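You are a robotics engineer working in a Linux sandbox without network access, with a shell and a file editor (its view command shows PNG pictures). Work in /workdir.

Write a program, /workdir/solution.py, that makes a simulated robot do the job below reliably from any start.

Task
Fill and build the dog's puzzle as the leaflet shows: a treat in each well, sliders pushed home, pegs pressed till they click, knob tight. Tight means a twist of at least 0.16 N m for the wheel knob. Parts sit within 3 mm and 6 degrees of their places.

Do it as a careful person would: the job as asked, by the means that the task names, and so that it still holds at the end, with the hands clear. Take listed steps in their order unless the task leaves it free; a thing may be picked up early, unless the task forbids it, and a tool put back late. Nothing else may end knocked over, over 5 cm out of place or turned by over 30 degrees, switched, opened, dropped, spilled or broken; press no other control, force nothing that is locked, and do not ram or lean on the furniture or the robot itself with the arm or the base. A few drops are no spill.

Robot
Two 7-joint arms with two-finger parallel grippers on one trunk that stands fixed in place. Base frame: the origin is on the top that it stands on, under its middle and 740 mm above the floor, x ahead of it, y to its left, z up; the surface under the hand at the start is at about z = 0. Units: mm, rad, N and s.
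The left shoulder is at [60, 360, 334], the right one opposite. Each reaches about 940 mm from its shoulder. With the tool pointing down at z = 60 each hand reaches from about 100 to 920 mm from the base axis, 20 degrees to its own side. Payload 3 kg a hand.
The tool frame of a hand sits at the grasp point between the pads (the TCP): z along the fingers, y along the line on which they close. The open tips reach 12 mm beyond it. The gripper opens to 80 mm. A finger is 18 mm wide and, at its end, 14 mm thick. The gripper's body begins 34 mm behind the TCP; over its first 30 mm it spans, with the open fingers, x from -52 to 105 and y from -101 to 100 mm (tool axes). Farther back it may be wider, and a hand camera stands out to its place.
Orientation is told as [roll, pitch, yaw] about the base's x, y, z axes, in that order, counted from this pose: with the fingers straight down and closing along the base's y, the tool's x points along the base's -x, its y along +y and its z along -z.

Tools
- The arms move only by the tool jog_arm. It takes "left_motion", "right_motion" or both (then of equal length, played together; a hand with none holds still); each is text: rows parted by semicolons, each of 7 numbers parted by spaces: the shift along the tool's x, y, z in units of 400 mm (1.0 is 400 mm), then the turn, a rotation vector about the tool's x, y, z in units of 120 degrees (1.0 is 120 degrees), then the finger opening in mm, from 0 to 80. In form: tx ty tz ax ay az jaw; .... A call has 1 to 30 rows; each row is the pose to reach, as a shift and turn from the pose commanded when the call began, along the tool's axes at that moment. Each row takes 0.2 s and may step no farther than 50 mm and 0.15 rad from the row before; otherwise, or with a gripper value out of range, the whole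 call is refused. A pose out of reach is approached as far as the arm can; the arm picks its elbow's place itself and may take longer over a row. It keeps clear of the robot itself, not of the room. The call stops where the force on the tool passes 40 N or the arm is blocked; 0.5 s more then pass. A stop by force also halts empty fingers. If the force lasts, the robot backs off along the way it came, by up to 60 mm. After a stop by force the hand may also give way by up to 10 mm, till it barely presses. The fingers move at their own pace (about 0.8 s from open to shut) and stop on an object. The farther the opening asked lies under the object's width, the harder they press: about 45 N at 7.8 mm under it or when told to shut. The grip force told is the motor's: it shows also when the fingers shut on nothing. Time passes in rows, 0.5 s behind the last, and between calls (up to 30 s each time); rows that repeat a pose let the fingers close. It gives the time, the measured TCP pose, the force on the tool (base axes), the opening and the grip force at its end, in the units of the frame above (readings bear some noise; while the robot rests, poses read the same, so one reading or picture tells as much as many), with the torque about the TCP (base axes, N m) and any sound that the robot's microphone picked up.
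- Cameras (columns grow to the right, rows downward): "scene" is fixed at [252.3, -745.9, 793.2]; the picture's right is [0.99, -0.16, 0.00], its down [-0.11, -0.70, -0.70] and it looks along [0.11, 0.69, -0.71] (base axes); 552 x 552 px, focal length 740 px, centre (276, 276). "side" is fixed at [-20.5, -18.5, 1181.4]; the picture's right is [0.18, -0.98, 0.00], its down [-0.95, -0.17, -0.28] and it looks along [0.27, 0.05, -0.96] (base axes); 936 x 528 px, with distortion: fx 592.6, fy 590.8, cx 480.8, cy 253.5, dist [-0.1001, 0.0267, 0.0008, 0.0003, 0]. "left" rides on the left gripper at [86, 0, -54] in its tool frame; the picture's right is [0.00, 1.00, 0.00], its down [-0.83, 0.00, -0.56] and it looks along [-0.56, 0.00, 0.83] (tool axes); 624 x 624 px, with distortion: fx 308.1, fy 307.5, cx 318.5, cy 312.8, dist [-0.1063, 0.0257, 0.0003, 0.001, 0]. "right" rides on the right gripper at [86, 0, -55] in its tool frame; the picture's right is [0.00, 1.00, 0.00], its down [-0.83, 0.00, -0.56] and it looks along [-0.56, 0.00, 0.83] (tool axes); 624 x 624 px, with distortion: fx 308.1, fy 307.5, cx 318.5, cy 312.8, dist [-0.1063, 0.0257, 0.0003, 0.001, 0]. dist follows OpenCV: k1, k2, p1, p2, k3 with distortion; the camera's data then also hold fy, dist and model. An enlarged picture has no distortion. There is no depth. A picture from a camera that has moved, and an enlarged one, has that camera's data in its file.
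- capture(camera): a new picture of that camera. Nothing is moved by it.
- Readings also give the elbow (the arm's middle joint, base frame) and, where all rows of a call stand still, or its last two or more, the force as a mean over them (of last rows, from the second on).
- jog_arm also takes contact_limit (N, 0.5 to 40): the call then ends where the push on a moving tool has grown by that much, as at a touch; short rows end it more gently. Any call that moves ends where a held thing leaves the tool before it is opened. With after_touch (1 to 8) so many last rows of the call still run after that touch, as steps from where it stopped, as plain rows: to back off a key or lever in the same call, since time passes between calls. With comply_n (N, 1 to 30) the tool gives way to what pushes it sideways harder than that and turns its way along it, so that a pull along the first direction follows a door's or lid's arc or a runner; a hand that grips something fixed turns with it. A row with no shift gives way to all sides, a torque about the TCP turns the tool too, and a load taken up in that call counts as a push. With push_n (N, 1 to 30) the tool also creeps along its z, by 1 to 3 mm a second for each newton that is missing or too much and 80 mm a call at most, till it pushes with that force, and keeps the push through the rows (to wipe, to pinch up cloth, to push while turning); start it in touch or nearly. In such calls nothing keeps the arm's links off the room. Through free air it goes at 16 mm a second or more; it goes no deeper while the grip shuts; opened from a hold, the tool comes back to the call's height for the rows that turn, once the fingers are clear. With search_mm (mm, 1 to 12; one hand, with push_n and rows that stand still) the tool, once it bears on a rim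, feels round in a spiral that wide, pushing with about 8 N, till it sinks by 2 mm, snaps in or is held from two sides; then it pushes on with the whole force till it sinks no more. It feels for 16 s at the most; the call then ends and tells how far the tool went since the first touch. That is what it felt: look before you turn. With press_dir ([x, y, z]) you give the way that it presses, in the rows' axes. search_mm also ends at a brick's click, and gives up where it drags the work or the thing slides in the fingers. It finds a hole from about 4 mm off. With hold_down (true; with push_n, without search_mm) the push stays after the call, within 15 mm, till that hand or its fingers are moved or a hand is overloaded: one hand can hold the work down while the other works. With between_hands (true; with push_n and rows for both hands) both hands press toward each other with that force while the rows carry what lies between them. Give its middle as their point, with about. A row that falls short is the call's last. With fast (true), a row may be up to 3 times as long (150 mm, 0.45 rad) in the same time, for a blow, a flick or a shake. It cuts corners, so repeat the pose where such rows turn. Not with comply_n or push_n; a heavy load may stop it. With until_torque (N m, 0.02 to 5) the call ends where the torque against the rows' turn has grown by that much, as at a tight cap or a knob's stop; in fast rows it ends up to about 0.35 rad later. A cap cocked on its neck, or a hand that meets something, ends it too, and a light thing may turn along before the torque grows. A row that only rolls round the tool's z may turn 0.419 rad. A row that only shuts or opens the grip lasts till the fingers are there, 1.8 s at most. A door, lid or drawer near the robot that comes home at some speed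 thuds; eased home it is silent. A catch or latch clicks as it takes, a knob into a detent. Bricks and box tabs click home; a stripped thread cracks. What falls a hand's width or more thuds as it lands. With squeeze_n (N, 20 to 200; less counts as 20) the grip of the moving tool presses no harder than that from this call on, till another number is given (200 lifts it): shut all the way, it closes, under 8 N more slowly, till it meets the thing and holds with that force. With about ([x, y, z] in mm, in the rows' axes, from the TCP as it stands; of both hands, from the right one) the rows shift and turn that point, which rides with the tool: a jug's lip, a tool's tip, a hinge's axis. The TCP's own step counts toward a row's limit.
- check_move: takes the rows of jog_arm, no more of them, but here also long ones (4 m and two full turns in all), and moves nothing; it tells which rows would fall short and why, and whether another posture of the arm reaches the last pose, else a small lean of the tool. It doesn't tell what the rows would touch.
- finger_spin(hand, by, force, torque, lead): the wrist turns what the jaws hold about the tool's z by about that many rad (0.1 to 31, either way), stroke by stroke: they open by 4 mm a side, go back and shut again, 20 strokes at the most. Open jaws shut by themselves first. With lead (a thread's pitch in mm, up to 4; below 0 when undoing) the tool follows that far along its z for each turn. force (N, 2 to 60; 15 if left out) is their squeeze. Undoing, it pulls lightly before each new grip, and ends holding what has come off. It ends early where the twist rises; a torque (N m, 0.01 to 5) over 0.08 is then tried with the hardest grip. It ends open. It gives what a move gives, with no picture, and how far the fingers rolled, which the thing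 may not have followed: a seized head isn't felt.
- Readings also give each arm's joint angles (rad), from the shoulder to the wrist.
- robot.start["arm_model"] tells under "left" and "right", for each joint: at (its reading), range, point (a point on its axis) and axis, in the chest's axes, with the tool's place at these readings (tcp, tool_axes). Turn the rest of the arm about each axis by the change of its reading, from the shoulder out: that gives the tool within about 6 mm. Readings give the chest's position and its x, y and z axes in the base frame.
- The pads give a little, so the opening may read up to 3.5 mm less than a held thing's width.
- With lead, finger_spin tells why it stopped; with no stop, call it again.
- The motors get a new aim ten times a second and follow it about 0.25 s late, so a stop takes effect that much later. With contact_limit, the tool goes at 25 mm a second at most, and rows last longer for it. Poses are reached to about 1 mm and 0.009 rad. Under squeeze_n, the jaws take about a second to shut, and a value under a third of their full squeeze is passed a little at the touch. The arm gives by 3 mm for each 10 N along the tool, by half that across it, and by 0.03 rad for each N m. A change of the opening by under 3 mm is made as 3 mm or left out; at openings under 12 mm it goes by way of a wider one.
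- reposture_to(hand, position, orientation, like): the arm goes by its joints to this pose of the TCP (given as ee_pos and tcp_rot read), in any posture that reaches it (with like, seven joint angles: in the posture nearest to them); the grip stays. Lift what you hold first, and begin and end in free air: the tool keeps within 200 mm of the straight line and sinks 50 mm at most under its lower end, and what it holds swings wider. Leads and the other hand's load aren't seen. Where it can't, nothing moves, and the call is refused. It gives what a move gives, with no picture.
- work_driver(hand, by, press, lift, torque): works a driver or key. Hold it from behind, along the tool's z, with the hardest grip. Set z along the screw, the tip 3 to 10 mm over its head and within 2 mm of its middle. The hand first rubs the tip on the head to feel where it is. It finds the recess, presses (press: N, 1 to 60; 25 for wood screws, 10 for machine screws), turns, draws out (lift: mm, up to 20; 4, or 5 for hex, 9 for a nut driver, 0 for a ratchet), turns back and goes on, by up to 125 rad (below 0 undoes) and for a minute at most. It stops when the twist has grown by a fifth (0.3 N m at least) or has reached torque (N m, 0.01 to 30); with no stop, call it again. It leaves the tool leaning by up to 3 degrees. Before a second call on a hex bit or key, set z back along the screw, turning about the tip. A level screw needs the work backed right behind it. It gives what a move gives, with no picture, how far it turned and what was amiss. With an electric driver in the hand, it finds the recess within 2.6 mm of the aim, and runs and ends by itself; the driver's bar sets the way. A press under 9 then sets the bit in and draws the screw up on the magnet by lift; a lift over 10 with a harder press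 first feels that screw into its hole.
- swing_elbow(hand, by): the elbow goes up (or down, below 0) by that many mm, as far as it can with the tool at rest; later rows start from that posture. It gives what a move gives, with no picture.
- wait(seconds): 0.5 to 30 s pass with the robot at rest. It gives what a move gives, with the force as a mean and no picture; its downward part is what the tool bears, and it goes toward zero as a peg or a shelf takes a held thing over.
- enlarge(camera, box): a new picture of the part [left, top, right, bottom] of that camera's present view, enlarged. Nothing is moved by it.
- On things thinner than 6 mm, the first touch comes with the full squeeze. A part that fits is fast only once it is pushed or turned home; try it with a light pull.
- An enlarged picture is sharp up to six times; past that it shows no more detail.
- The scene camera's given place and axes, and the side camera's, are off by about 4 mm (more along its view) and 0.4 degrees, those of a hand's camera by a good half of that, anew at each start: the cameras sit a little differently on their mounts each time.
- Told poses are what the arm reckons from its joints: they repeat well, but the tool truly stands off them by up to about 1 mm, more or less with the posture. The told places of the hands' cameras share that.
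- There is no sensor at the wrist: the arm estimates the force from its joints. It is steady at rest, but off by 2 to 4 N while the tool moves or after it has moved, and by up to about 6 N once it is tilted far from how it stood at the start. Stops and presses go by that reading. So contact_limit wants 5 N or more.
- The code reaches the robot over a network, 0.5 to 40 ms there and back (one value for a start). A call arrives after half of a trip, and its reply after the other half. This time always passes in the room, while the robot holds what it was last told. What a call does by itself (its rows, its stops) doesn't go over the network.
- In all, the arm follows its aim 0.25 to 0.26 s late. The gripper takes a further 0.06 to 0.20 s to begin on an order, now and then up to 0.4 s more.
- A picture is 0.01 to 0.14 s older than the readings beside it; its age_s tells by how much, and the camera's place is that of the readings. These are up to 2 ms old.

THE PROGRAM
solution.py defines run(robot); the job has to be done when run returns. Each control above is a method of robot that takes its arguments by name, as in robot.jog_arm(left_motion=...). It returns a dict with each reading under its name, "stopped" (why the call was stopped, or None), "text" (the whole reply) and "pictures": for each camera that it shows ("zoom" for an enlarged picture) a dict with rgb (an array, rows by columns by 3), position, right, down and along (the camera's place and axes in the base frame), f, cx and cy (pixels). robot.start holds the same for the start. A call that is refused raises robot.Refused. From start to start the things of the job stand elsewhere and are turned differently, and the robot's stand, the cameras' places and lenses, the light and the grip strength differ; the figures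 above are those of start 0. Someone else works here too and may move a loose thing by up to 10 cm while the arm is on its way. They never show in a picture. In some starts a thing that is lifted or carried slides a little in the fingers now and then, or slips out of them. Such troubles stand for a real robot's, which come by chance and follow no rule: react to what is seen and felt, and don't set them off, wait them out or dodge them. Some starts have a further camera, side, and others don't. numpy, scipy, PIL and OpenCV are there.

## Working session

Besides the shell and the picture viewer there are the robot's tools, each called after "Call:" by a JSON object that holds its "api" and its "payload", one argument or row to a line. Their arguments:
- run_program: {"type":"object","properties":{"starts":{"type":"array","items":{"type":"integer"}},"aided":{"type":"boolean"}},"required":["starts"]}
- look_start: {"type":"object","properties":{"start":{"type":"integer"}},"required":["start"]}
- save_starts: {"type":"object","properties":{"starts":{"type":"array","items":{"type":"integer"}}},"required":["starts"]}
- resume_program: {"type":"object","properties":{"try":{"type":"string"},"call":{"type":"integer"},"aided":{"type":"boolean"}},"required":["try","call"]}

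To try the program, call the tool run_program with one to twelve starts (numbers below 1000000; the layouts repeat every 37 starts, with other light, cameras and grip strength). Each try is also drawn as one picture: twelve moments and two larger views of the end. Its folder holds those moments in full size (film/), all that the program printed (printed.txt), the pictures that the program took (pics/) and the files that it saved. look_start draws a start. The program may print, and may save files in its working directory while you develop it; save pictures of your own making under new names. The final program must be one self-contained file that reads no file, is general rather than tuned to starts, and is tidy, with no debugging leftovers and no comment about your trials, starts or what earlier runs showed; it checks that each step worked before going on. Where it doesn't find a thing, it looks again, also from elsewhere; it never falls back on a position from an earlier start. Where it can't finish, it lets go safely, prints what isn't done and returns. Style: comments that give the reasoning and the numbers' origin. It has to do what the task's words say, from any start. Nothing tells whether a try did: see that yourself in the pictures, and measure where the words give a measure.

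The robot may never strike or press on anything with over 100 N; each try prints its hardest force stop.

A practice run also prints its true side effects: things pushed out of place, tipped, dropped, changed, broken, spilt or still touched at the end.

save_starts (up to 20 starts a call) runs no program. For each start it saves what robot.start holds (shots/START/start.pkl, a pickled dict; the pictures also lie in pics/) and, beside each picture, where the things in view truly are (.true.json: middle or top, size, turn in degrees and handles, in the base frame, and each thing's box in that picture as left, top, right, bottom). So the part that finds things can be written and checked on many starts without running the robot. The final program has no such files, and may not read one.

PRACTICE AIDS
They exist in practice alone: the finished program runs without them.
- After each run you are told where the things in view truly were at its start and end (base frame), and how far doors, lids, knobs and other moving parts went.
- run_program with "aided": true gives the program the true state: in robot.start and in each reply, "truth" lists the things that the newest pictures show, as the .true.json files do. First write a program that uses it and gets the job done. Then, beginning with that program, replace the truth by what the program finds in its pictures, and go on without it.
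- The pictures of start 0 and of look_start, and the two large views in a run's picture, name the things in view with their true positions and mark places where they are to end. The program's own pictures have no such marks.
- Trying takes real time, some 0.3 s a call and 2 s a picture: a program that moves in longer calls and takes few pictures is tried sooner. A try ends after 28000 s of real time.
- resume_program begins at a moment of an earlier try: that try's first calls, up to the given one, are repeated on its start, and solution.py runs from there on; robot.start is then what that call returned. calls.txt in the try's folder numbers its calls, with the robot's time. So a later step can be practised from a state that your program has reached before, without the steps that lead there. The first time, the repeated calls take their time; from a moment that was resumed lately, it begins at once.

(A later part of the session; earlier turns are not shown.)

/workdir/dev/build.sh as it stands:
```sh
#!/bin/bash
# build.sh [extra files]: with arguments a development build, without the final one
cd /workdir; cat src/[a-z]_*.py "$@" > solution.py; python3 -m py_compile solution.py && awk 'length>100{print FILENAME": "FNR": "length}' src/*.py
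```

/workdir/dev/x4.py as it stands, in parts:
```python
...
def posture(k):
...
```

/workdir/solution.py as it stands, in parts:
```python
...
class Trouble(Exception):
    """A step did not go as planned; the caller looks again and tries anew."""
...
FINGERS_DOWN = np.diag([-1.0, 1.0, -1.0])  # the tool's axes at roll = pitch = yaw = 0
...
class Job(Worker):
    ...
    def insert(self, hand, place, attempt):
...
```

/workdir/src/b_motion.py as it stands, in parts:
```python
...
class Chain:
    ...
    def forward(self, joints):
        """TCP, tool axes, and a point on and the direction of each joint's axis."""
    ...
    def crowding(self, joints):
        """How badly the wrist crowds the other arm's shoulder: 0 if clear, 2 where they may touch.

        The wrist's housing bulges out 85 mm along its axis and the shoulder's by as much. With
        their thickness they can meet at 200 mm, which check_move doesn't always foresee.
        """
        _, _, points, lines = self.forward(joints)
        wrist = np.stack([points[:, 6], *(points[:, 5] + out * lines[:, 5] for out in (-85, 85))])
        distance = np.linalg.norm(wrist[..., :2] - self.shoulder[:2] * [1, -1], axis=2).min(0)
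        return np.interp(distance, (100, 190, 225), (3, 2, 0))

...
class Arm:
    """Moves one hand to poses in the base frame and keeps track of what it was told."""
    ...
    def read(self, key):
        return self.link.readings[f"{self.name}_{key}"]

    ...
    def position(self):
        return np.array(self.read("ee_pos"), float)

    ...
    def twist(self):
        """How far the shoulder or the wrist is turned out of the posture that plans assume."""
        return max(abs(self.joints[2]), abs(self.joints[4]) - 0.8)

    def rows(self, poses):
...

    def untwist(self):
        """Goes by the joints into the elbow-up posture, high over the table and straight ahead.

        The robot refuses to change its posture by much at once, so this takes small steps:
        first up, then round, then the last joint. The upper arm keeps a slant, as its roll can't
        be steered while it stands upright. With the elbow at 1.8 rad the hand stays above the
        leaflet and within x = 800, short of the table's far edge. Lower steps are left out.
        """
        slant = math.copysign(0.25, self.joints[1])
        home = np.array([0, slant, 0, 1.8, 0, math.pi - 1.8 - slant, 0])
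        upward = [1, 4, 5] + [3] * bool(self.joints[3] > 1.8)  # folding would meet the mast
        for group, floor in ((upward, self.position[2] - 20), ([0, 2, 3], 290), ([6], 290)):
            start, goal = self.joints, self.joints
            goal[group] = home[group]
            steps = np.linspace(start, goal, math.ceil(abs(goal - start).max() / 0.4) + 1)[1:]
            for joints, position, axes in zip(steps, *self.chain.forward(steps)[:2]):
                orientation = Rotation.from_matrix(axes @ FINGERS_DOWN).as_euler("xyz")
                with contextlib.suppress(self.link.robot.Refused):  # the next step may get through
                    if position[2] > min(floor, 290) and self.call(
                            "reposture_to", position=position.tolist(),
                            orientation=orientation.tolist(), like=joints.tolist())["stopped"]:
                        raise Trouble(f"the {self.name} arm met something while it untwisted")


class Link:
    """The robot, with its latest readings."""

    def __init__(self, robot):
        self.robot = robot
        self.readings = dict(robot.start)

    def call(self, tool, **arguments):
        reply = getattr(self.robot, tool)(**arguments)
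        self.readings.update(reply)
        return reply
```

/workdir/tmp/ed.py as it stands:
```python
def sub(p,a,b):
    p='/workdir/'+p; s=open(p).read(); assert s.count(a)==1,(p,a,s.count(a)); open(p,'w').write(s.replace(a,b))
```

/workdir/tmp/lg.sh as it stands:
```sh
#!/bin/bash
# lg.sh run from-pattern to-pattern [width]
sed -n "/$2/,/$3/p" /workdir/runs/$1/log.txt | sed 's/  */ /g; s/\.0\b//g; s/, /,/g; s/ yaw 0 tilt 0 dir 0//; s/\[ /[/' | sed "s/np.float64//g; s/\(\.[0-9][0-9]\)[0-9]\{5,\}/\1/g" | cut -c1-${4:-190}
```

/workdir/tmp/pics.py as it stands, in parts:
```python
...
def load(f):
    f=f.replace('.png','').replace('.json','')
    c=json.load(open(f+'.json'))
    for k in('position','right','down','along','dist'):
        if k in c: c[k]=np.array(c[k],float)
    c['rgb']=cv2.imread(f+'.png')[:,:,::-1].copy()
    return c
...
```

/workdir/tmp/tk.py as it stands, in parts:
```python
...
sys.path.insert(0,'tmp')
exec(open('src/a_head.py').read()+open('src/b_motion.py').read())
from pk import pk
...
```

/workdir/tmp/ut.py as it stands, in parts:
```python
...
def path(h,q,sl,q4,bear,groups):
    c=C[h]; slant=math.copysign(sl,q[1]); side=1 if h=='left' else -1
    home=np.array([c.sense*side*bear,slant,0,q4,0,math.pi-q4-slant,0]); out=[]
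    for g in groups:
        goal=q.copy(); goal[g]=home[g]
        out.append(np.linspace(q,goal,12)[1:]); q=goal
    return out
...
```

Call:
{"api": "run_program", "payload": {
  "starts": [759,788,790,795,806,813,800,789],
  "aided": true
}}

```text
start 759: the program ran to its end; ended at 695 s after 559 calls; force stops 1, the hardest at 40 N; side effects: none; picture: runs/044_start759/film.png
truly, at the start (base frame, mm): puzzle board middle [381.0, 264.0, 37.0], turned -86.0 degrees; round dog treat middle [454.0, 685.0, 8.0], turned 26.0 degrees; round dog treat middle [124.0, 604.0, 8.0], turned -56.0 degrees; round dog treat middle [458.0, 607.0, 8.0], turned 60.0 degrees; round dog treat middle [97.0, 661.0, 8.0], turned 37.0 degrees; round dog treat middle [100.0, 476.0, 8.0], turned -97.0 degrees; round dog treat middle [563.0, 340.0, 8.0], turned 168.0 degrees; round dog treat middle [427.0, 502.0, 8.0], turned 90.0 degrees; round dog treat middle [516.0, 455.0, 8.0], turned 163.0 degrees; window wheel middle [555.0, 547.0, 11.0], turned -89.0 degrees; wheel collar middle [494.0, 756.0, 5.0], turned 140.0 degrees; puzzle slider middle [247.0, 6.0, 14.0], turned -174.0 degrees; puzzle slider middle [455.0, -102.0, 14.0], turned -34.0 degrees; red cone middle [550.0, -27.0, 21.0], turned -179.0 degrees; yellow cone middle [556.0, 179.0, 21.0], turned -23.0 degrees; blue cone middle [217.0, 137.0, 21.0], turned 20.0 degrees
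truly, at the end (base frame, mm): puzzle board middle [381.0, 258.0, 37.0], turned -87.0 degrees; round dog treat middle [406.0, 234.0, 16.0], turned -64.0 degrees; round dog treat middle [403.0, 287.0, 16.0], turned 0.0 degrees; round dog treat middle [451.0, 145.0, 16.0], turned 138.0 degrees; round dog treat middle [452.0, 264.0, 16.0], turned 60.0 degrees; round dog treat middle [436.0, 380.0, 16.0], turned 147.0 degrees; window wheel middle [421.0, 261.0, 42.0], turned -86.0 degrees; wheel collar middle [420.0, 261.0, 58.0], turned 64.0 degrees; puzzle slider middle [437.0, 380.0, 45.0], turned -87.0 degrees; puzzle slider middle [451.0, 144.0, 45.0], turned -87.0 degrees; red cone middle [314.0, 309.0, 45.0], turned -44.0 degrees; yellow cone middle [317.0, 254.0, 45.0], turned 8.0 degrees; blue cone middle [320.0, 200.0, 45.0], turned 65.0 degrees; wheel knob middle [421.0, 261.0, 72.0], turned -13.0 degrees; stop peg middle [380.0, 140.0, 35.0], turned 19.0 degrees; stop peg middle [366.0, 376.0, 35.0], turned 83.0 degrees
collar: the collar is no longer where it was seen
The puzzle is filled and built.
 t 695.3

start 788: the program ran to its end; ended at 722 s after 564 calls; force stops 0; side effects: none; picture: runs/044_start788/film.png
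truly, at the start (base frame, mm): puzzle board middle [315.0, -123.0, 37.0], turned 3.0 degrees; round dog treat middle [404.0, 251.0, 8.0], turned 121.0 degrees; round dog treat middle [575.0, 118.0, 8.0], turned 7.0 degrees; round dog treat middle [140.0, 57.0, 8.0], turned 105.0 degrees; round dog treat middle [146.0, 220.0, 8.0], turned 129.0 degrees; round dog treat middle [477.0, 221.0, 12.0], turned 30.0 degrees; round dog treat middle [206.0, 238.0, 8.0], turned 78.0 degrees; round dog treat middle [307.0, 96.0, 16.0], turned 73.0 degrees; round dog treat middle [446.0, 22.0, 8.0], turned -25.0 degrees; window wheel middle [469.0, 122.0, 11.0], turned -98.0 degrees; wheel collar middle [458.0, 216.0, 5.0], turned -110.0 degrees; puzzle slider middle [206.0, -414.0, 14.0], turned 138.0 degrees; puzzle slider middle [233.0, -324.0, 14.0], turned -68.0 degrees; red cone middle [494.0, -532.0, 21.0], turned 40.0 degrees; yellow cone middle [210.0, -502.0, 21.0], turned -68.0 degrees; blue cone middle [310.0, -496.0, 21.0], turned 107.0 degrees
truly, at the end (base frame, mm): puzzle board middle [314.0, -121.0, 37.0], turned 3.0 degrees; round dog treat middle [192.0, -65.0, 16.0], turned 58.0 degrees; round dog treat middle [286.0, -98.0, 16.0], turned 22.0 degrees; round dog treat middle [264.0, -187.0, 16.0], turned -4.0 degrees; round dog treat middle [316.0, -185.0, 16.0], turned 49.0 degrees; round dog treat middle [339.0, -96.0, 16.0], turned 41.0 degrees; window wheel middle [311.0, -82.0, 42.0], turned 3.0 degrees; wheel collar middle [311.0, -82.0, 58.0], turned -153.0 degrees; puzzle slider middle [428.0, -53.0, 45.0], turned 3.0 degrees; puzzle slider middle [192.0, -64.0, 45.0], turned 3.0 degrees; red cone middle [263.0, -188.0, 45.0], turned 25.0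 degrees; yellow cone middle [317.0, -186.0, 45.0], turned -8.0 degrees; blue cone middle [371.0, -183.0, 45.0], turned 167.0 degrees; wheel knob middle [312.0, -81.0, 72.0], turned -24.0 degrees; stop peg middle [432.0, -123.0, 35.0], turned -46.0 degrees; stop peg middle [196.0, -135.0, 35.0], turned 60.0 degrees
The puzzle is filled and built.
 t 722.2

start 790: the program ran to its end; ended at 720 s after 573 calls; force stops 0; side effects: none; picture: runs/044_start790/film.png
truly, at the start (base frame, mm): puzzle board middle [417.0, -145.0, 37.0], turned -86.0 degrees; round dog treat middle [504.0, 165.0, 8.0], turned -109.0 degrees; round dog treat middle [200.0, 48.0, 8.0], turned -28.0 degrees; round dog treat middle [503.0, 73.0, 8.0], turned -175.0 degrees; round dog treat middle [496.0, 206.0, 8.0], turned -176.0 degrees; round dog treat middle [142.0, -53.0, 11.0], turned 94.0 degrees; round dog treat middle [229.0, 117.0, 8.0], turned 100.0 degrees; round dog treat middle [186.0, 240.0, 8.0], turned 52.0 degrees; round dog treat middle [296.0, 265.0, 16.0], turned -82.0 degrees; window wheel middle [600.0, 311.0, 11.0], turned 141.0 degrees; wheel collar middle [155.0, -69.0, 5.0], turned -56.0 degrees; puzzle slider middle [155.0, -569.0, 14.0], turned -134.0 degrees; puzzle slider middle [279.0, -380.0, 14.0], turned -75.0 degrees; red cone middle [376.0, -348.0, 21.0], turned -7.0 degrees; yellow cone middle [204.0, -168.0, 21.0], turned -157.0 degrees; blue cone middle [415.0, -440.0, 21.0], turned -62.0 degrees
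truly, at the end (base frame, mm): puzzle board middle [416.0, -145.0, 37.0], turned -86.0 degrees; round dog treat middle [440.0, -117.0, 16.0], turned -124.0 degrees; round dog treat middle [485.0, -257.0, 16.0], turned -88.0 degrees; round dog treat middle [487.0, -139.0, 16.0], turned -158.0 degrees; round dog treat middle [443.0, -170.0, 16.0], turned 124.0 degrees; round dog treat middle [356.0, -203.0, 16.0], turned 101.0 degrees; round dog treat middle [470.0, -22.0, 16.0], turned 56.0 degrees; round dog treat middle [348.0, -95.0, 16.0], turned -158.0 degrees; window wheel middle [456.0, -142.0, 42.0], turned -86.0 degrees; wheel collar middle [456.0, -142.0, 58.0], turned -24.0 degrees; puzzle slider middle [487.0, -258.0, 45.0], turned -86.0 degrees; puzzle slider middle [470.0, -22.0, 45.0], turned -86.0 degrees; red cone middle [348.0, -95.0, 45.0], turned 8.0 degrees; yellow cone middle [352.0, -150.0, 45.0], turned 128.0 degrees; blue cone middle [356.0, -203.0, 45.0], turned -17.0 degrees; wheel knob middle [456.0, -142.0, 72.0], turned 2.0 degrees
The puzzle is filled and built.
 t 719.9

start 795: the program ran to its end; ended at 721 s after 559 calls; force stops 1, the hardest at 40 N; side effects: none; picture: runs/044_start795/film.png
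truly, at the start (base frame, mm): puzzle board middle [393.0, -33.0, 37.0], turned -92.0 degrees; round dog treat middle [212.0, 404.0, 8.0], turned -137.0 degrees; round dog treat middle [590.0, 452.0, 8.0], turned -28.0 degrees; round dog treat middle [372.0, 367.0, 16.0], turned -36.0 degrees; round dog treat middle [530.0, 458.0, 8.0], turned -172.0 degrees; round dog treat middle [184.0, 111.0, 8.0], turned -61.0 degrees; round dog treat middle [622.0, 326.0, 8.0], turned 152.0 degrees; round dog treat middle [425.0, 347.0, 8.0], turned -163.0 degrees; round dog treat middle [235.0, 185.0, 8.0], turned 121.0 degrees; window wheel middle [535.0, 228.0, 11.0], turned -78.0 degrees; wheel collar middle [546.0, 132.0, 5.0], turned 9.0 degrees; puzzle slider middle [234.0, -34.0, 14.0], turned 139.0 degrees; puzzle slider middle [559.0, -170.0, 14.0], turned 161.0 degrees; red cone middle [138.0, -162.0, 21.0], turned -99.0 degrees; yellow cone middle [294.0, -513.0, 21.0], turned 84.0 degrees; blue cone middle [424.0, -420.0, 21.0], turned 87.0 degrees
truly, at the end (base frame, mm): puzzle board middle [391.0, -32.0, 37.0], turned -92.0 degrees; round dog treat middle [326.0, -84.0, 16.0], turned 75.0 degrees; round dog treat middle [462.0, -33.0, 16.0], turned -41.0 degrees; round dog treat middle [328.0, -30.0, 16.0], turned -126.0 degrees; round dog treat middle [415.0, -59.0, 16.0], turned 68.0 degrees; round dog treat middle [329.0, 25.0, 16.0], turned -1.0 degrees; round dog treat middle [417.0, -5.0, 16.0], turned 107.0 degrees; round dog treat middle [457.0, 84.0, 16.0], turned 167.0 degrees; round dog treat middle [450.0, -151.0, 16.0], turned 62.0 degrees; window wheel middle [431.0, -33.0, 42.0], turned -93.0 degrees; wheel collar middle [431.0, -33.0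, 58.0], turned -8.0 degrees; puzzle slider middle [457.0, 84.0, 45.0], turned 89.0 degrees; puzzle slider middle [450.0, -151.0, 45.0], turned 89.0 degrees; red cone middle [329.0, 24.0, 45.0], turned -39.0 degrees; yellow cone middle [328.0, -30.0, 45.0], turned -156.0 degrees; blue cone middle [326.0, -83.0, 45.0], turned 146.0 degrees
treat 8: the fingers stopped at 0 mm, not on the treat
The puzzle is filled and built.
 t 721.1

start 806: the program ran to its end; ended at 717 s after 602 calls; force stops 0; side effects: none; picture: runs/044_start806/film.png
truly, at the start (base frame, mm): puzzle board middle [403.0, -75.0, 37.0], turned -84.0 degrees; round dog treat middle [252.0, 374.0, 11.0], turned -121.0 degrees; round dog treat middle [423.0, 300.0, 8.0], turned -114.0 degrees; round dog treat middle [411.0, 243.0, 8.0], turned 147.0 degrees; round dog treat middle [261.0, 168.0, 16.0], turned -178.0 degrees; round dog treat middle [240.0, 78.0, 8.0], turned 176.0 degrees; round dog treat middle [289.0, 239.0, 16.0], turned -160.0 degrees; round dog treat middle [348.0, 209.0, 8.0], turned 147.0 degrees; round dog treat middle [560.0, 25.0, 8.0], turned -149.0 degrees; window wheel middle [569.0, 259.0, 11.0], turned 139.0 degrees; wheel collar middle [433.0, 151.0, 5.0], turned 88.0 degrees; puzzle slider middle [581.0, -337.0, 14.0], turned -30.0 degrees; puzzle slider middle [365.0, -338.0, 14.0], turned -139.0 degrees; red cone middle [340.0, -514.0, 21.0], turned -26.0 degrees; yellow cone middle [139.0, -162.0, 21.0], turned 104.0 degrees; blue cone middle [444.0, -332.0, 21.0], turned 134.0 degrees
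truly, at the end (base frame, mm): puzzle board middle [399.0, -66.0, 37.0], turned -84.0 degrees; round dog treat middle [341.0, -127.0, 16.0], turned -143.0 degrees; round dog treat middle [420.0, -37.0, 16.0], turned -157.0 degrees; round dog treat middle [426.0, -90.0, 16.0], turned -3.0 degrees; round dog treat middle [330.0, -21.0, 16.0], turned 152.0 degrees; round dog treat middle [473.0, -177.0, 16.0], turned 132.0 degrees; round dog treat middle [336.0, -73.0, 16.0], turned -91.0 degrees; round dog treat middle [447.0, 58.0, 16.0], turned 131.0 degrees; round dog treat middle [470.0, -59.0, 16.0], turned -150.0 degrees; window wheel middle [439.0, -62.0, 42.0], turned -83.0 degrees; wheel collar middle [439.0, -62.0, 58.0], turned 74.0 degrees; puzzle slider middle [448.0, 58.0, 45.0], turned 96.0 degrees; puzzle slider middle [473.0, -176.0, 45.0], turned -83.0 degrees; red cone middle [330.0, -20.0, 45.0], turned 67.0 degrees; yellow cone middle [335.0, -74.0, 45.0], turned 122.0 degrees; blue cone middle [341.0, -127.0, 45.0], turned 73.0 degrees
treat 8: the fingers met something on their way down to the treat
second slider: the slider stays 5.7 mm above its seat
second slider: the slider stays 6.1 mm above its seat
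The puzzle is filled and built.
 t 716.6

start 813: the program ran to its end; ended at 811 s after 616 calls; force stops 0; side effects: none; picture: runs/044_start813/film.png
truly, at the start (base frame, mm): puzzle board middle [422.0, -52.0, 37.0], turned -74.0 degrees; round dog treat middle [172.0, 203.0, 8.0], turned 106.0 degrees; round dog treat middle [245.0, 311.0, 11.0], turned 88.0 degrees; round dog treat middle [451.0, 340.0, 8.0], turned 64.0 degrees; round dog treat middle [578.0, 366.0, 8.0], turned 90.0 degrees; round dog treat middle [226.0, 156.0, 8.0], turned 25.0 degrees; round dog treat middle [212.0, 407.0, 8.0], turned 94.0 degrees; round dog treat middle [363.0, 408.0, 16.0], turned -22.0 degrees; round dog treat middle [207.0, 274.0, 8.0], turned -53.0 degrees; window wheel middle [499.0, 225.0, 11.0], turned -37.0 degrees; wheel collar middle [407.0, 488.0, 5.0], turned -8.0 degrees; puzzle slider middle [205.0, -64.0, 14.0], turned 31.0 degrees; puzzle slider middle [224.0, -299.0, 14.0], turned 28.0 degrees; red cone middle [321.0, -400.0, 21.0], turned 179.0 degrees; yellow cone middle [418.0, -281.0, 21.0], turned 26.0 degrees; blue cone middle [638.0, -343.0, 21.0], turned -32.0 degrees
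truly, at the end (base frame, mm): puzzle board middle [421.0, -52.0, 37.0], turned -74.0 degrees; round dog treat middle [512.0, -149.0, 16.0], turned 63.0 degrees; round dog treat middle [374.0, -120.0, 16.0], turned 169.0 degrees; round dog treat middle [436.0, -19.0, 16.0], turned 18.0 degrees; round dog treat middle [452.0, -72.0, 16.0], turned -19.0 degrees; round dog treat middle [360.0, -69.0, 16.0], turned -84.0 degrees; round dog treat middle [450.0, 79.0, 16.0], turned -65.0 degrees; round dog treat middle [344.0, -17.0, 16.0], turned 54.0 degrees; window wheel middle [459.0, -41.0, 42.0], turned -75.0 degrees; wheel collar middle [459.0, -41.0, 58.0], turned -67.0 degrees; puzzle slider middle [449.0, 78.0, 45.0], turned 106.0 degrees; puzzle slider middle [513.0, -149.0, 45.0], turned -74.0 degrees; red cone middle [344.0, -17.0, 45.0], turned -91.0 degrees; yellow cone middle [360.0, -69.0, 45.0], turned 27.0 degrees; blue cone middle [374.0, -121.0, 45.0], turned 13.0 degrees; wheel knob middle [459.0, -42.0, 72.0], turned 117.0 degrees
wheel: the wheel stays 42.4 mm above its seat
The puzzle is filled and built.
 t 810.9

start 800: the program ran to its end; ended at 730 s after 592 calls; force stops 1, the hardest at 40 N; side effects: none; picture: runs/044_start800/film.png
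truly, at the start (base frame, mm): puzzle board middle [338.0, -80.0, 37.0], turned -90.0 degrees; round dog treat middle [97.0, 253.0, 8.0], turned -160.0 degrees; round dog treat middle [48.0, 228.0, 8.0], turned -2.0 degrees; round dog treat middle [480.0, 32.0, 8.0], turned 154.0 degrees; round dog treat middle [180.0, -1.0, 8.0], turned 58.0 degrees; round dog treat middle [246.0, 420.0, 8.0], turned -5.0 degrees; round dog treat middle [241.0, 314.0, 16.0], turned -14.0 degrees; round dog treat middle [327.0, 273.0, 16.0], turned -139.0 degrees; round dog treat middle [400.0, 213.0, 8.0], turned -144.0 degrees; window wheel middle [485.0, 344.0, 11.0], turned 139.0 degrees; wheel collar middle [181.0, 130.0, 5.0], turned 154.0 degrees; puzzle slider middle [496.0, -129.0, 14.0], turned 2.0 degrees; puzzle slider middle [216.0, -301.0, 14.0], turned 111.0 degrees; red cone middle [491.0, -335.0, 21.0], turned -62.0 degrees; yellow cone middle [146.0, -519.0, 21.0], turned 76.0 degrees; blue cone middle [270.0, -391.0, 21.0], turned -79.0 degrees
truly, at the end (base frame, mm): puzzle board middle [338.0, -77.0, 37.0], turned -90.0 degrees; round dog treat middle [273.0, -24.0, 16.0], turned 123.0 degrees; round dog treat middle [274.0, -77.0, 16.0], turned 61.0 degrees; round dog treat middle [408.0, -77.0, 16.0], turned 154.0 degrees; round dog treat middle [362.0, -51.0, 16.0], turned 71.0 degrees; round dog treat middle [399.0, -196.0, 16.0], turned -19.0 degrees; round dog treat middle [274.0, -132.0, 16.0], turned 32.0 degrees; round dog treat middle [400.0, 40.0, 16.0], turned 173.0 degrees; round dog treat middle [363.0, -103.0, 16.0], turned 36.0 degrees; window wheel middle [378.0, -77.0, 42.0], turned -90.0 degrees; wheel collar middle [378.0, -78.0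, 58.0], turned 108.0 degrees; puzzle slider middle [400.0, 41.0, 45.0], turned -90.0 degrees; puzzle slider middle [400.0, -196.0, 45.0], turned -90.0 degrees; red cone middle [274.0, -24.0, 45.0], turned -2.0 degrees; yellow cone middle [274.0, -78.0, 45.0], turned -89.0 degrees; blue cone middle [273.0, -132.0, 45.0], turned -124.0 degrees
wheel: the fingers stopped at 0 mm, not on the wheel
The puzzle is filled and built.
 t 729.7

start 789: the program ran to its end; ended at 1262 s after 2300 calls; force stops 0; side effects: none; picture: runs/044_start789/film.png
truly, at the start (base frame, mm): puzzle board middle [362.0, -134.0, 37.0], turned 1.0 degrees; round dog treat middle [190.0, 191.0, 8.0], turned -71.0 degrees; round dog treat middle [175.0, 302.0, 8.0], turned 35.0 degrees; round dog treat middle [507.0, 233.0, 8.0], turned 95.0 degrees; round dog treat middle [461.0, 207.0, 8.0], turned 52.0 degrees; round dog treat middle [334.0, 24.0, 8.0], turned -19.0 degrees; round dog treat middle [75.0, -4.0, 8.0], turned -90.0 degrees; round dog treat middle [134.0, -38.0, 8.0], turned 33.0 degrees; round dog treat middle [122.0, 250.0, 8.0], turned 5.0 degrees; window wheel middle [499.0, 72.0, 11.0], turned -75.0 degrees; wheel collar middle [468.0, 290.0, 5.0], turned 116.0 degrees; puzzle slider middle [619.0, -410.0, 14.0], turned 113.0 degrees; puzzle slider middle [546.0, -292.0, 14.0], turned -58.0 degrees; red cone middle [300.0, -463.0, 21.0], turned -5.0 degrees; yellow cone middle [167.0, -543.0, 21.0], turned -30.0 degrees; blue cone middle [416.0, -460.0, 21.0], turned 51.0 degrees
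truly, at the end (base frame, mm): puzzle board middle [357.0, -126.0, 37.0], turned 3.0 degrees; round dog treat middle [475.0, -60.0, 16.0], turned -2.0 degrees; round dog treat middle [308.0, -191.0, 16.0], turned 23.0 degrees; round dog treat middle [329.0, -103.0, 16.0], turned 111.0 degrees; round dog treat middle [383.0, -100.0, 16.0], turned 8.0 degrees; round dog treat middle [355.0, -55.0, 16.0], turned -18.0 degrees; round dog treat middle [237.0, -70.0, 16.0], turned 64.0 degrees; round dog treat middle [361.0, -190.0, 16.0], turned 66.0 degrees; window wheel middle [356.0, -86.0, 42.0], turned 2.0 degrees; wheel collar middle [356.0, -86.0, 58.0], turned 72.0 degrees; puzzle slider middle [472.0, -58.0, 45.0], turned -177.0 degrees; puzzle slider middle [236.0, -69.0, 45.0], turned 3.0 degrees; red cone middle [306.0, -192.0, 45.0], turned 26.0 degrees; yellow cone middle [361.0, -190.0, 45.0], turned 30.0 degrees; blue cone middle [414.0, -188.0, 45.0], turned 96.0 degrees; wheel knob middle [356.0, -86.0, 72.0], turned -158.0 degrees
treat 5: the fingers stopped at 0 mm, not on the treat
first peg: the left hand can't come down there
second peg: the peg can't be turned the right way
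red cone: no hand can take the blue cone where it lies
The puzzle is filled and built.
 t 1262.1
```

```bash
cd /workdir; grep -l "leant on\|on the other arm" runs/044*/log.txt; bash tmp/lg.sh 044_start789 '==== first peg attempt 0' '==== yellow cone' 210 | grep -v "REFUSED\|check left\|check right\| board \| load \|lower " | awk '/plan/{if($0 ~ lastp){c++; if(c>1) next}else{c=0}; lastp=substr($0,index($0,"plan"),18); gsub(/\[/,"\\[",lastp)} !/plan/{lastp="zzz";c=0} {print}' | head -120
```

```text
[513.2] ==== first peg attempt 0 call 309
[513.2] plan peg [142.7,-257.2,9] yaw 90.6 tilt 90 dir 1 -> None 0.0s
[515.9] plan peg [142.7,-257.2,9] yaw 90.6 tilt 90 dir 1 -> None 0.0s
[524.6] approach left [143.2,-257.4,17.8] yaw -104 lean -28 hover 77.82 cost 7.16 ok q [0.9,0.6,0.4,2.2,-0.4,-0.1,-0.2]
[524.6] locate v120 peg [142.7,-257.2,9] -> [140.4,-255.8,9] yaw 90.9 tilt 90 dir 1 0.9 0.85 [] 0.1s
[524.6] plan peg [140.4,-255.8,9] yaw 90.9 tilt 90 dir 1 -> None 0.0s
[525.8] call jog_arm left {} left hand out of reach,approached as far as the arm can: row 1 (row 1: the arm would meet the robot's body; short by 4 mm and 0 rad) at [145.2,-256.3,77.2] F [1.2,1.2,-0.2] q3 0.42
first peg: the left hand can't come down there
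[526.9] ==== first peg attempt 1 call 316
[526.9] plan peg [349.1,-324.4,9] yaw -163.2 tilt 90 dir 107 -> ((8.51),'right',([435,-276,0.5],1.57,-0.78)) 1.8s
[539.7] approach right [345.4,-312.1,15.3] yaw 107 lean 15 hover 75.32 cost 2.23 ok q [0.1,-0,0,3,-1.1,0.3,-0.7]
[539.7] locate v122 peg [349.1,-324.4,9] -> [347.3,-323.6,9] yaw -162.8 tilt 90 dir 107 0.84 0.94 [] 0.1s
[539.7] plan peg [347.3,-323.6,9] yaw -162.8 tilt 90 dir 107 -> ((7.94),'right',([435,-276,0.5],1.57,-0.78)) 1.9s
[546.4] set_down
[548.9] approach right [444.1,-285.1,15.9] yaw -45 lean 15 hover 75.89 cost 0.26 ok q [0.1,0.2,0,2.6,0.4,0.5,0.6]
[553.4] locate v126 peg [434.8,-275.2,9] -> [432.7,-277.1,9] yaw 44.9 tilt 90 dir -45 0.84 0.98 [] 0.1s
[553.4] plan peg [432.7,-277.1,9] yaw 44.9 tilt 90 dir -45 -> ((4.46),'right',None) 2.3s
[558.7] approach right [442.9,-287.5,16.2] yaw 135 lean -28 hover 76.22 cost 1.37 ok q [-0.9,0.4,0.9,2.5,0,0.7,-2.4]
[558.7] locate v128 peg [432.7,-277.1,9] -> [432.5,-276.7,9] yaw 45 tilt 90 dir -45 0.89 0.94 [] 0.1s
[558.7] plan peg [432.5,-276.7,9] yaw 45 tilt 90 dir -45 -> ((4.02),'right',None) 2.1s
[569.4] approach right [234.3,-137.5,55] yaw 165 lean 62 hover 135 cost 2.96 ok q [0.2,-1.2,2,3,0.7,0.6,-1.6]
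[573.5] call jog_arm right {'contact_limit': 8} stopped in row 5 (right hand): the force on the tool changed by as much as was asked; the commanded pose now lies on the row's line,as far along as the tool got a
[580.3] call jog_arm right {'push_n': 8,'search_mm': 3.5,'press_dir': [-0.88,-1.27e-17,0.46]} the right tool went since the first touch: [0.1,0.4,-3.1] | stopped in row 2 (right hand): it sank and bears again,o
[582.3] inspect v131 first peg -> [-116.3,-8.3,41] 0.81 [-116.3,-8.3,41] yaw 0 tilt 0 dir 0 []
[583.4] call swing_elbow right {'by': 243.87} right hand out of reach,approached as far as the arm can: row 1 at [234.7,-137.8,134.3] F [-2,2.5,1.7] q3 2.02
[586.6] untwist right [-0,-1.5,1.6,2.9,0.7,0.6,-2.2]
[588.2] call reposture_to right {'position': [256.44,45.44,452.26],'orientation': [-0.74,0.95,2.47]} at [255.7,45.7,452.5] F [-1.1,0.7,2.6] q3 1.08
[589.6] call reposture_to right {'position': [166.79,48.43,690.71],'orientation': [-1.34,0.76,2.20]} at [165.9,48.4,691] F [-0.6,0.7,3.1] q3 0.74
[591] call reposture_to right {'position': [47.16,-87.75,909.86],'orientation': [-1.84,0.52,2.01]} at [46.2,-88.4,910.2] F [0,0.3,3.9] q3 0.39
[593.1] call reposture_to right {'position': [-97.94,-326.42,1030.45],'orientation': [-2.26,0.25,1.87]} at [-97.6,-326,1030.5] F [-1.7,-0.9,5.2] q3 -0.02
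[595] call reposture_to right {'position': [-97.95,-325.99,1030.78],'orientation': [-2.23,-0.02,2.10]} at [-97.5,-325.9,1030.3] F [-1.5,-0.2,5.3] q3 -0.04
[596.3] call reposture_to right {'position': [-97.95,-325.96,1030.76],'orientation': [-2.27,-0.30,2.33]} at [-97.9,-326.1,1030.3] F [-0.9,0.2,5.2] q3 -0
[597.4] call reposture_to right {'position': [-97.96,-325.93,1030.75],'orientation': [-2.39,-0.57,2.62]} at [-98.2,-326.1,1030.6] F [-1.2,0.4,4.6] q3 -0.02
[598.7] call reposture_to right {'position': [-97.98,-325.90,1030.75],'orientation': [-2.64,-0.78,3.00]} at [-98,-325.6,1030.7] F [-0.5,-0.9,3.9] q3 -0.01
[599.9] call reposture_to right {'position': [-98.01,-325.87,1030.76],'orientation': [-3.04,-0.89,-2.74]} at [-97.7,-325.6,1030.5] F [-0.9,0.4,6.2] q3 -0.02
[601] call reposture_to right {'position': [-98.03,-325.86,1030.78],'orientation': [2.79,-0.85,-2.17]} at [-97.8,-326.3,1030.9] F [-1.1,0.3,5.1] q3 -0.01
[601] untwisted [-0,-1.5,-0,1.8,0.7,0.7,0]
[608.1] call jog_arm right {'fast': True} right hand out of reach,approached as far as the arm can: row 28 (row 28: joint 1,2 at its end (1 is at the shoulder); short by 8 mm and 0.017 rad) at [104,-848.6,504.9
[610.8] approach left [240.4,-139.1,71] yaw -0 lean -0 hover 131 cost 0 ok q [0.6,0.4,0.7,2.3,-0.4,0.6,1.5]
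[615] call jog_arm left {} at [238.3,-140.5,68.3] F [-1.8,0.9,12.8] q3 0.53
[615.9] call jog_arm left {} at [238.1,-140.5,67.6] F [-2.4,1.6,18.6] q3 0.52
[616.8] call jog_arm left {} heard: snap at [236.9,-139.5,63.8] F [-2.6,1.4,15.6] q3 0.52
[618.1] inspect v134 first peg -> [-116.7,-7.8,35] yaw -0 tilt 0 dir 0 0.78 [-116.7,-7.8,35] yaw -0 tilt 0 dir 0 []
[618.1] ==== second peg attempt 0 call 375
[618.1] plan peg [140.4,-255.8,9] yaw 90.9 tilt 90 dir 1 -> None 0.0s
[619.3] call swing_elbow right {'by': 304.77} right hand out of reach,approached as far as the arm can: row 1 at [103.8,-848.7,504.7] F [-0.3,0.7,-0.3] q3 0.7
[620.9] call jog_arm right {'fast': True} right hand out of reach,approached as far as the arm can: row 1 (row 1: joint 1,2 at its end (1 is at the shoulder); short by 75 mm and 0.157 rad) at [115.5,-844.8,506.
[620.9] plan peg [140.4,-255.8,9] yaw 90.9 tilt 90 dir 1 -> None 0.0s
[622.1] call swing_elbow right {'by': 304.71} right hand out of reach,approached as far as the arm can: row 1 at [115.5,-844.8,506.2] F [-1.6,0.2,0.4] q3 0.68
[622.9] call jog_arm right {'fast': True} right hand out of reach,approached as far as the arm can: row 1 (row 1: joint 1,2 at its end (1 is at the shoulder); short by 75 mm and 0.157 rad) at [126.5,-841.5,508.
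[622.9] plan peg [140.4,-255.8,9] yaw 90.9 tilt 90 dir 1 -> None 0.0s
[624.5] call swing_elbow right {'by': 303.51} right hand out of reach,approached as far as the arm can: row 1 at [126.3,-841.5,508.2] F [-1.3,-0.3,0.5] q3 0.67
[625.4] call jog_arm right {'fast': True} right hand out of reach,approached as far as the arm can: row 1 (row 1: joint 1,2 at its end (1 is at the shoulder); short by 74 mm and 0.157 rad) at [136.3,-837.5,509.
[629.3] approach left [140.3,-245.8,20.8] yaw -89 lean -28 hover 88.65 cost 6.41 ok q [0.8,0.6,0.4,2.2,-1.6,0,1.2]
[629.3] locate v137 peg [140.4,-255.8,9] -> [140.4,-255.7,9] yaw 91.2 tilt 90 dir 1 0.87 0.89 [] 0.1s
[629.3] plan peg [140.4,-255.7,9] yaw 91.2 tilt 90 dir 1 -> None 0.0s
[637.2] set_down
[638.2] call swing_elbow right {'by': 302.49} right hand out of reach,approached as far as the arm can: row 1 at [136.3,-837.5,509.6] F [-0.5,0.4,1] q3 0.65
[639.1] call jog_arm right {'fast': True} right hand out of reach,approached as far as the arm can: row 1 (row 1: joint 1,2 at its end (1 is at the shoulder); short by 74 mm and 0.157 rad) at [147.1,-833.1,511.
[646.6] approach left [368.4,-315.4,21] yaw -15 lean -28 hover 81.03 cost 3.36 ok q [1,0.9,0.3,1.5,-1,0.7,1.6]
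[651.3] locate v141 peg [377.3,-317.8,16] -> [375.2,-317.4,9] yaw 165 tilt 90 dir 75 0.91 0.98 [] 0.2s
[651.3] plan peg [375.2,-317.4,9] yaw 165 tilt 90 dir 75 -> ((4.11),'left',([468,87,0.5],1.57,1.83)) 1.9s
[654.4] call swing_elbow right {'by': 302.67} right hand out of reach,approached as far as the arm can: row 1 at [146.9,-833.2,511.4] F [-1.3,0.1,0.1] q3 0.64
[655.3] call jog_arm right {'fast': True} right hand out of reach,approached as far as the arm can: row 1 (row 1: joint 1,2 at its end (1 is at the shoulder); short by 73 mm and 0.157 rad) at [157,-829.3,512.7]
[658.9] approach left [377.8,-307.7,15] yaw -105 lean -0 hover 75 cost 0.45 ok q [0.6,1.1,0.8,1.3,-0.8,1.1,-0.4]
[658.9] locate v143 peg [375.2,-317.4,9] -> [376.3,-317.2,9] yaw 164.6 tilt 90 dir 75 0.88 0.98 [] 0.1s
[658.9] plan peg [376.3,-317.2,9] yaw 164.6 tilt 90 dir 75 -> ((3.7),'left',([468,87,0.5],1.57,1.83)) 2.0s
[665.6] set_down
[666.5] call swing_elbow right {'by': 301.22} right hand out of reach,approached as far as the arm can: row 1 at [157,-829.3,512.8] F [-0.3,-0.3,0] q3 0.62
[667.4] call jog_arm right {'fast': True} right hand out of reach,approached as far as the arm can: row 1 (row 1: joint 1,2 at its end (1 is at the shoulder); short by 73 mm and 0.157 rad) at [166.8,-824.8,514.
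[669.5] approach left [465.5,96.2,15.9] yaw -75 lean -0 hover 75.88 cost 0 ok q [-0.3,0.5,0.8,2.4,-0.8,0.5,-0.2]
[673.9] locate v147 peg [468.9,86.9,9.1] -> [470,87.3,9.1] yaw -164.9 tilt 90 dir 105 0.88 0.78 [] 0.3s
[673.9] plan peg [470,87.3,9.1] yaw -164.9 tilt 90 dir 105 -> ((2.17),'right',None) 0.1s
[675.6] call swing_elbow left {'by': 21.24} at [466.9,96.5,75.5] F [0.2,2,-0.8] q3 0.5
[678.8] call swing_elbow right {'by': 299.89} right hand out of reach,approached as far as the arm can: row 1 at [166.7,-824.5,514.5] F [-0.3,0.6,-0.5] q3 0.61
[678.8] plan peg [470,87.3,9.1] yaw -164.9 tilt 90 dir 105 -> ((3.88),'right',([495,84,0.5],1.57,1.83)) 3.1s
[683] call swing_elbow right {'by': 299.89} right hand out of reach,approached as far as the arm can: row 1 at [166.7,-824.5,514.5] F [-0.3,0.7,-0.5] q3 0.61
[683] plan peg [470,87.3,9.1] yaw -164.9 tilt 90 dir 105 -> ((4.17),'left',([495,84,0.5],1.57,1.83)) 2.6s
[686.6] call swing_elbow right {'by': 299.89} right hand out of reach,approached as far as the arm can: row 1 at [166.7,-824.5,514.5] F [-0.3,0.7,-0.5] q3 0.61
[687.5] call jog_arm right {'fast': True} right hand out of reach,approached as far as the arm can: row 1 (row 1: joint 1,2 at its end (1 is at the shoulder); short by 72 mm and 0.157 rad) at [177,-820.6,516.3]
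[689.8] approach left [467.4,96.9,15] yaw -75 lean -0 hover 75.02 cost 0.5 ok q [-0,0.4,0.5,2.4,-0.5,0.4,-0.4]
[689.8] locate v149 peg [470,87.3,9.1] -> [470.3,86.9,9.1] yaw -164.9 tilt 90 dir 105 0.85 0.93 [] 0.1s
[689.8] plan peg [470.3,86.9,9.1] yaw -164.9 tilt 90 dir 105 -> ((3.71),'left',([495,84,0.5],1.57,1.83)) 2.8s
[697.3] set_down
[698.3] call swing_elbow right {'by': 300.03} right hand out of reach,approached as far as the arm can: row 1 at [177.1,-820.6,516.3] F [0.6,0.3,-0.3] q3 0.59
[699.1] call jog_arm right {'fast': True} right hand out of reach,approached as far as the arm can: row 1 (row 1: joint 1,2 at its end (1 is at the shoulder); short by 72 mm and 0.157 rad) at [187,-815.6,518.4]
[699.9] approach left [492.5,93.4,16.1] yaw -75 lean 0 hover 76.13 cost 0.01 ok q [-0,0.4,0.5,2.3,-0.5,0.5,-0.4]
[704.3] locate v153 peg [495.1,84.3,9] -> [495,84.5,9] yaw -164.9 tilt 90 dir 105 0.86 0.93 [] 0.1s
[704.3] plan peg [495,84.5,9] yaw -164.9 tilt 90 dir 105 -> ((2.17),'right',None) 0.1s
[708.3] call swing_elbow right {'by': 299.35} right hand out of reach,approached as far as the arm can: row 1 at [186.8,-815.6,518.3] F [-0.3,0.8,0.7] q3 0.58
[708.3] plan peg [495,84.5,9] yaw -164.9 tilt 90 dir 105 -> ((3.88),'right',([471,150,0.5],1.57,1.83)) 2.8s
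[712.2] call swing_elbow right {'by': 299.34} right hand out of reach,approached as far as the arm can: row 1 at [186.8,-815.6,518.3] F [-0.3,0.8,0.7] q3 0.58
[712.2] plan peg [495,84.5,9] yaw -164.9 tilt 90 dir 105 -> ((4.17),'left',([471,150,0.5],1.57,1.83)) 2.8s
[716] call swing_elbow right {'by': 299.34} right hand out of reach,approached as far as the arm can: row 1 at [186.8,-815.6,518.3] F [-0.2,0.8,0.7] q3 0.58
[716.8] call jog_arm right {'fast': True} right hand out of reach,approached as far as the arm can: row 1 (row 1: joint 1,2 at its end (1 is at the shoulder); short by 71 mm and 0.14 rad) at [196.6,-811,520.1] 
[719.4] approach left [492.4,94.2,15] yaw -75 lean -0 hover 75.01 cost 0.5 ok q [-0.1,0.4,0.6,2.3,-0.5,0.5,-0.4]
[719.4] locate v155 peg [495,84.5,9] -> [495.3,84.7,9] yaw -164.9 tilt 90 dir 105 0.86 0.91 [] 0.1s
[719.4] plan peg [495.3,84.7,9] yaw -164.9 tilt 90 dir 105 -> ((3.71),'left',([471,150,0.5],1.57,1.83)) 2.9s
[727.2] set_down
[728.2] call swing_elbow right {'by': 299.60} right hand out of reach,approached as far as the arm can: row 1 at [196.5,-810.9,520.1] F [-1.6,0.6,0.2] q3 0.56
[729.1] call jog_arm right {'fast': True} right hand out of reach,approached as far as the arm can: row 1 (row 1: joint 1,2 at its end (1 is at the shoulder); short by 91 mm and 0.192 rad) at [205.2,-805.3,521.
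[730] approach left [468.2,160.3,16.3] yaw -75 lean 0 hover 76.27 cost 0 ok q [-0.2,0.3,0.6,2.5,-0.5,0.4,-0.5]
[734.2] locate v159 peg [470.8,150,9] -> [470.6,150.2,9] yaw -165.1 tilt 90 dir 105 0.85 0.93 [] 0.2s
second peg: the peg can't be turned the right way
[735.6] ==== second peg attempt 1 call 468
[735.6] plan peg [470.6,150.2,9] yaw -165.1 tilt 90 dir 105 -> ((2.17),'right',None) 0.1s
[739.5] call swing_elbow right {'by': 298.26} right hand out of reach,approached as far as the arm can: row 1 at [205.2,-805.9,521.4] F [-0.2,1.1,0.6] q3 0.55
[739.5] plan peg [470.6,150.2,9] yaw -165.1 tilt 90 dir 105 -> ((3.88),'right',([516,144,0.5],1.57,2.09)) 3.2s
[743.7] call swing_elbow right {'by': 298.26} right hand out of reach,approached as far as the arm can: row 1 at [205.3,-805.9,521.4] F [-0.2,1.1,0.7] q3 0.55
[743.7] plan peg [470.6,150.2,9] yaw -165.1 tilt 90 dir 105 -> ((4.11),'left',None) 3.3s
[748] call swing_elbow right {'by': 298.26} right hand out of reach,approached as far as the arm can: row 1 at [205.2,-805.9,521.4] F [-0.3,1.1,0.6] q3 0.55
[748.9] call jog_arm right {'fast': True} right hand out of reach,approached as far as the arm can: row 1 (row 1: joint 1,2 at its end (1 is at the shoulder); short by 90 mm and 0.192 rad) at [214,-800.6,523.6]
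[751.1] approach left [466.5,165.6,16] yaw 105 lean 50 hover 76.01 cost 2.53 ok q [-0.5,0.4,0.8,2.5,1.8,0.5,0.3]
[751.1] locate v161 peg [470.6,150.2,9] -> [470.6,149.1,9] yaw -165.2 tilt 90 dir 105 0.87 0.8 [] 0.3s
[751.1] plan peg [470.6,149.1,9] yaw -165.2 tilt 90 dir 105 -> ((3.62),'left',None) 3.9s
[761.9] call swing_elbow right {'by': 297.72} right hand out of reach,approached as far as the arm can: row 1 at [214.1,-800.6,523.4] F [-1,0.5,1] q3 0.53
[762.8] call jog_arm right {'fast': True} right hand out of reach,approached as far as the arm can: row 1 (row 1: joint 1,2 at its end (1 is at the shoulder); short by 88 mm and 0.192 rad) at [224.4,-794.2,524.
[766.7] approach left [479.6,-123,57.5] yaw -135 lean -40 hover 117.51 cost 1.41 ok q [-0.3,1.3,1.2,1.8,-0.6,0.9,-1.4]
[778.4] call jog_arm left {'push_n': 8,'search_mm': 3.5,'press_dir': [0.64,6.45e-18,0.76]} the left tool went since the first touch: [0,-0.8,-3.9] | stopped in row 2 (left hand): it sank and bears again,or is h
[782.8] call swing_elbow left {'by': 138.40} at [480.5,-122.3,117.9] F [2.6,-0.8,0.5] q3 0.41
```

```bash
cd /workdir/tmp; python3 - <<'E'
from ed import sub
s=open('../src/b_motion.py').read()
a=s.index('    def untwist(self):'); b=s.index('\n\nclass Link')
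s=s[:a]+'''    def edge_toward(self, home, group, floor):
        """Turns a group of joints by one small step toward a posture. Tells whether they went."""
        start, change = self.joints, np.zeros(7)
        change[group] = (home - start)[group]
        if 0 not in group:  # to fold the elbow before the arm has come round would meet the mast
            change[3] = min(change[3], 0)
        joints = start + change / max(1, abs(change).max() / 0.4)
        (position,), (axes,) = self.chain.forward(joints[None])[:2]
        if abs(change).max() < 0.15 or position[2] < min(floor, self.position[2] - 5):
            return False
        orientation = Rotation.from_matrix(axes @ FINGERS_DOWN).as_euler("xyz")
        with contextlib.suppress(self.link.robot.Refused):
            if self.call("reposture_to", position=position.tolist(),
                         orientation=orientation.tolist(), like=joints.tolist())["stopped"]:
                raise Trouble(f"the {self.name} arm met something while it untwisted")
        return abs(self.joints - start).max() > 0.1

    def untwist(self):
        """Goes by the joints into the elbow-up posture, high over the table and straight ahead.

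        The robot refuses to change its posture by much at once, so this takes small steps: up
        if it can, else round, else with single joints. The upper arm keeps a slant, as its roll
        can't be steered while it stands upright. With the elbow at 1.8 rad the hand stays above
        the leaflet and within x = 800, short of the table's far edge.
        """
        slant = math.copysign(0.25, self.joints[1])
        home = np.array([0, slant, 0, 1.8, 0, math.pi - 1.8 - slant, 0])
        groups = ([1, 3, 4, 5], [0, 2, 3], [3], [1], [2], [6])
        for _ in range(30):
            if not any(self.edge_toward(home, group, 290) for group in groups):
                return
'''+s[b:]
open('../src/b_motion.py','w').write(s)
sub('src/b_motion.py','''        return max(abs(self.joints[2]), abs(self.joints[4]) - 0.8)
''','''        laid_back = -2 * self.joints[1] - 0.9  # the upper arm leans back by 0.6 rad at most
        return max(abs(self.joints[2]), abs(self.joints[4]) - 0.8, laid_back)
''')
sub('src/b_motion.py','''        """How badly the wrist crowds the other arm's shoulder: 0 if clear, 2 where they may touch.
''','''        """How badly the wrist crowds the other arm's shoulder: 0 if clear, 1 where they may touch.
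''')
sub('src/b_motion.py','(100, 190, 225), (3, 2, 0))','(100, 190, 225), (2, 1, 0))')
E
cd ..; dev/build.sh dev/wrap.py; echo 'right [0.0,-1.5,1.6,2.9,0.7,0.6,-2.2]
right [2.8,-1.7,0.6,2.0,0.7,0.6,0]' >> tmp/untw.txt; cat > tmp/ut4.py <<'E'
import pickle,sys,math,glob,numpy as np
sys.path.insert(0,'/workdir')
import solution as S
from scipy.spatial.transform import Rotation
st=pickle.load(open('/workdir/shots/0/start.pkl','rb'))
class R:
    start=st
    class Refused(Exception): pass
class L:
    robot=R(); readings=dict(st)
    def set(s,h,q):
        p,a,_,_=A[h].chain.forward(np.array([q])); s.readings[h+'_joint angles']=list(q); s.readings[h+'_ee_pos']=p[0]; s.readings[h+'_tcp_rot']=Rotation.from_matrix(a[0]@S.FINGERS_DOWN).as_euler('xyz')
        s.pts.append(p[0]+np.vstack([S.HAND_BODY,[[0,0,12]]])@a[0].T)
    def call(s,tool,hand,like,**k): s.set(hand,like); return {'stopped':None}
l=L(); A={h:S.Arm(l,h) for h in('left','right')}
for line in open('tmp/untw.txt'):
    h=line.split()[0]; q=eval(line.split(' ',1)[1]); l.pts=[]; l.set(h,q); z0=A[h].position[2]
    S.Arm.edge_toward; A[h].untwist(); P=np.array(l.pts[1:])
    print(h,q,'z0',round(z0),'->',np.round(A[h].joints,1).tolist(),len(P),'x',P[...,0].min().round(),P[...,0].max().round(),'y',abs(P[...,1]).max().round(),'z',P[...,2].min().round(),P[...,2].max().round())
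E
python3 tmp/ut4.py | cut -c1-200; awk '$2>=581 && $2<=588' runs/044_start789/calls.txt | tr '\n' ';'
```

```text
412 581.2 s jog_arm;413 582.3 s jog_arm;414 582.3 s capture;415 582.4 s enlarge;416 583.4 s swing_elbow;417 583.5 s check_move;418 584.4 s jog_arm;419 586.6 s jog_arm;Traceback (most recent call last):
  File "/workdir/tmp/ut4.py", line 18, in <module>
    S.Arm.edge_toward; A[h].untwist(); P=np.array(l.pts[1:])
                       ~~~~~~~~~~~~^^
  File "/workdir/solution.py", line 2678, in g
    x=before(s,*a,**k) if before else None
      ~~~~~~^^^^^^^^^^
  File "/workdir/solution.py", line 2686, in <lambda>
    _wrap(Arm,'untwist',lambda s:_log('  untwist',s.name,_r(s.joints)),lambda s,r,x:_log('  untwisted',_r(s.joints)))
                                 ~~~~^^^^^^^^^^^^^^^^^^^^^^^^^^^^^^^^^
  File "/workdir/solution.py", line 2627, in _log
    def _log(*a): print(f"[{_t():6.1f}]",*[(_ps(x) if isinstance(x,Pose) else round(float(x),2) if isinstance(x,(float,np.floating)) else _r(x) if isinstance(x,np.ndarray) else _short(x) if isinstance(x,str) else x) for x in a])
                            ~~^^
  File "/workdir/solution.py", line 2622, in _t
    def _t(): return _K['link'].readings['clock']
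                     ~~^^^^^^^^
KeyError: 'link'
```

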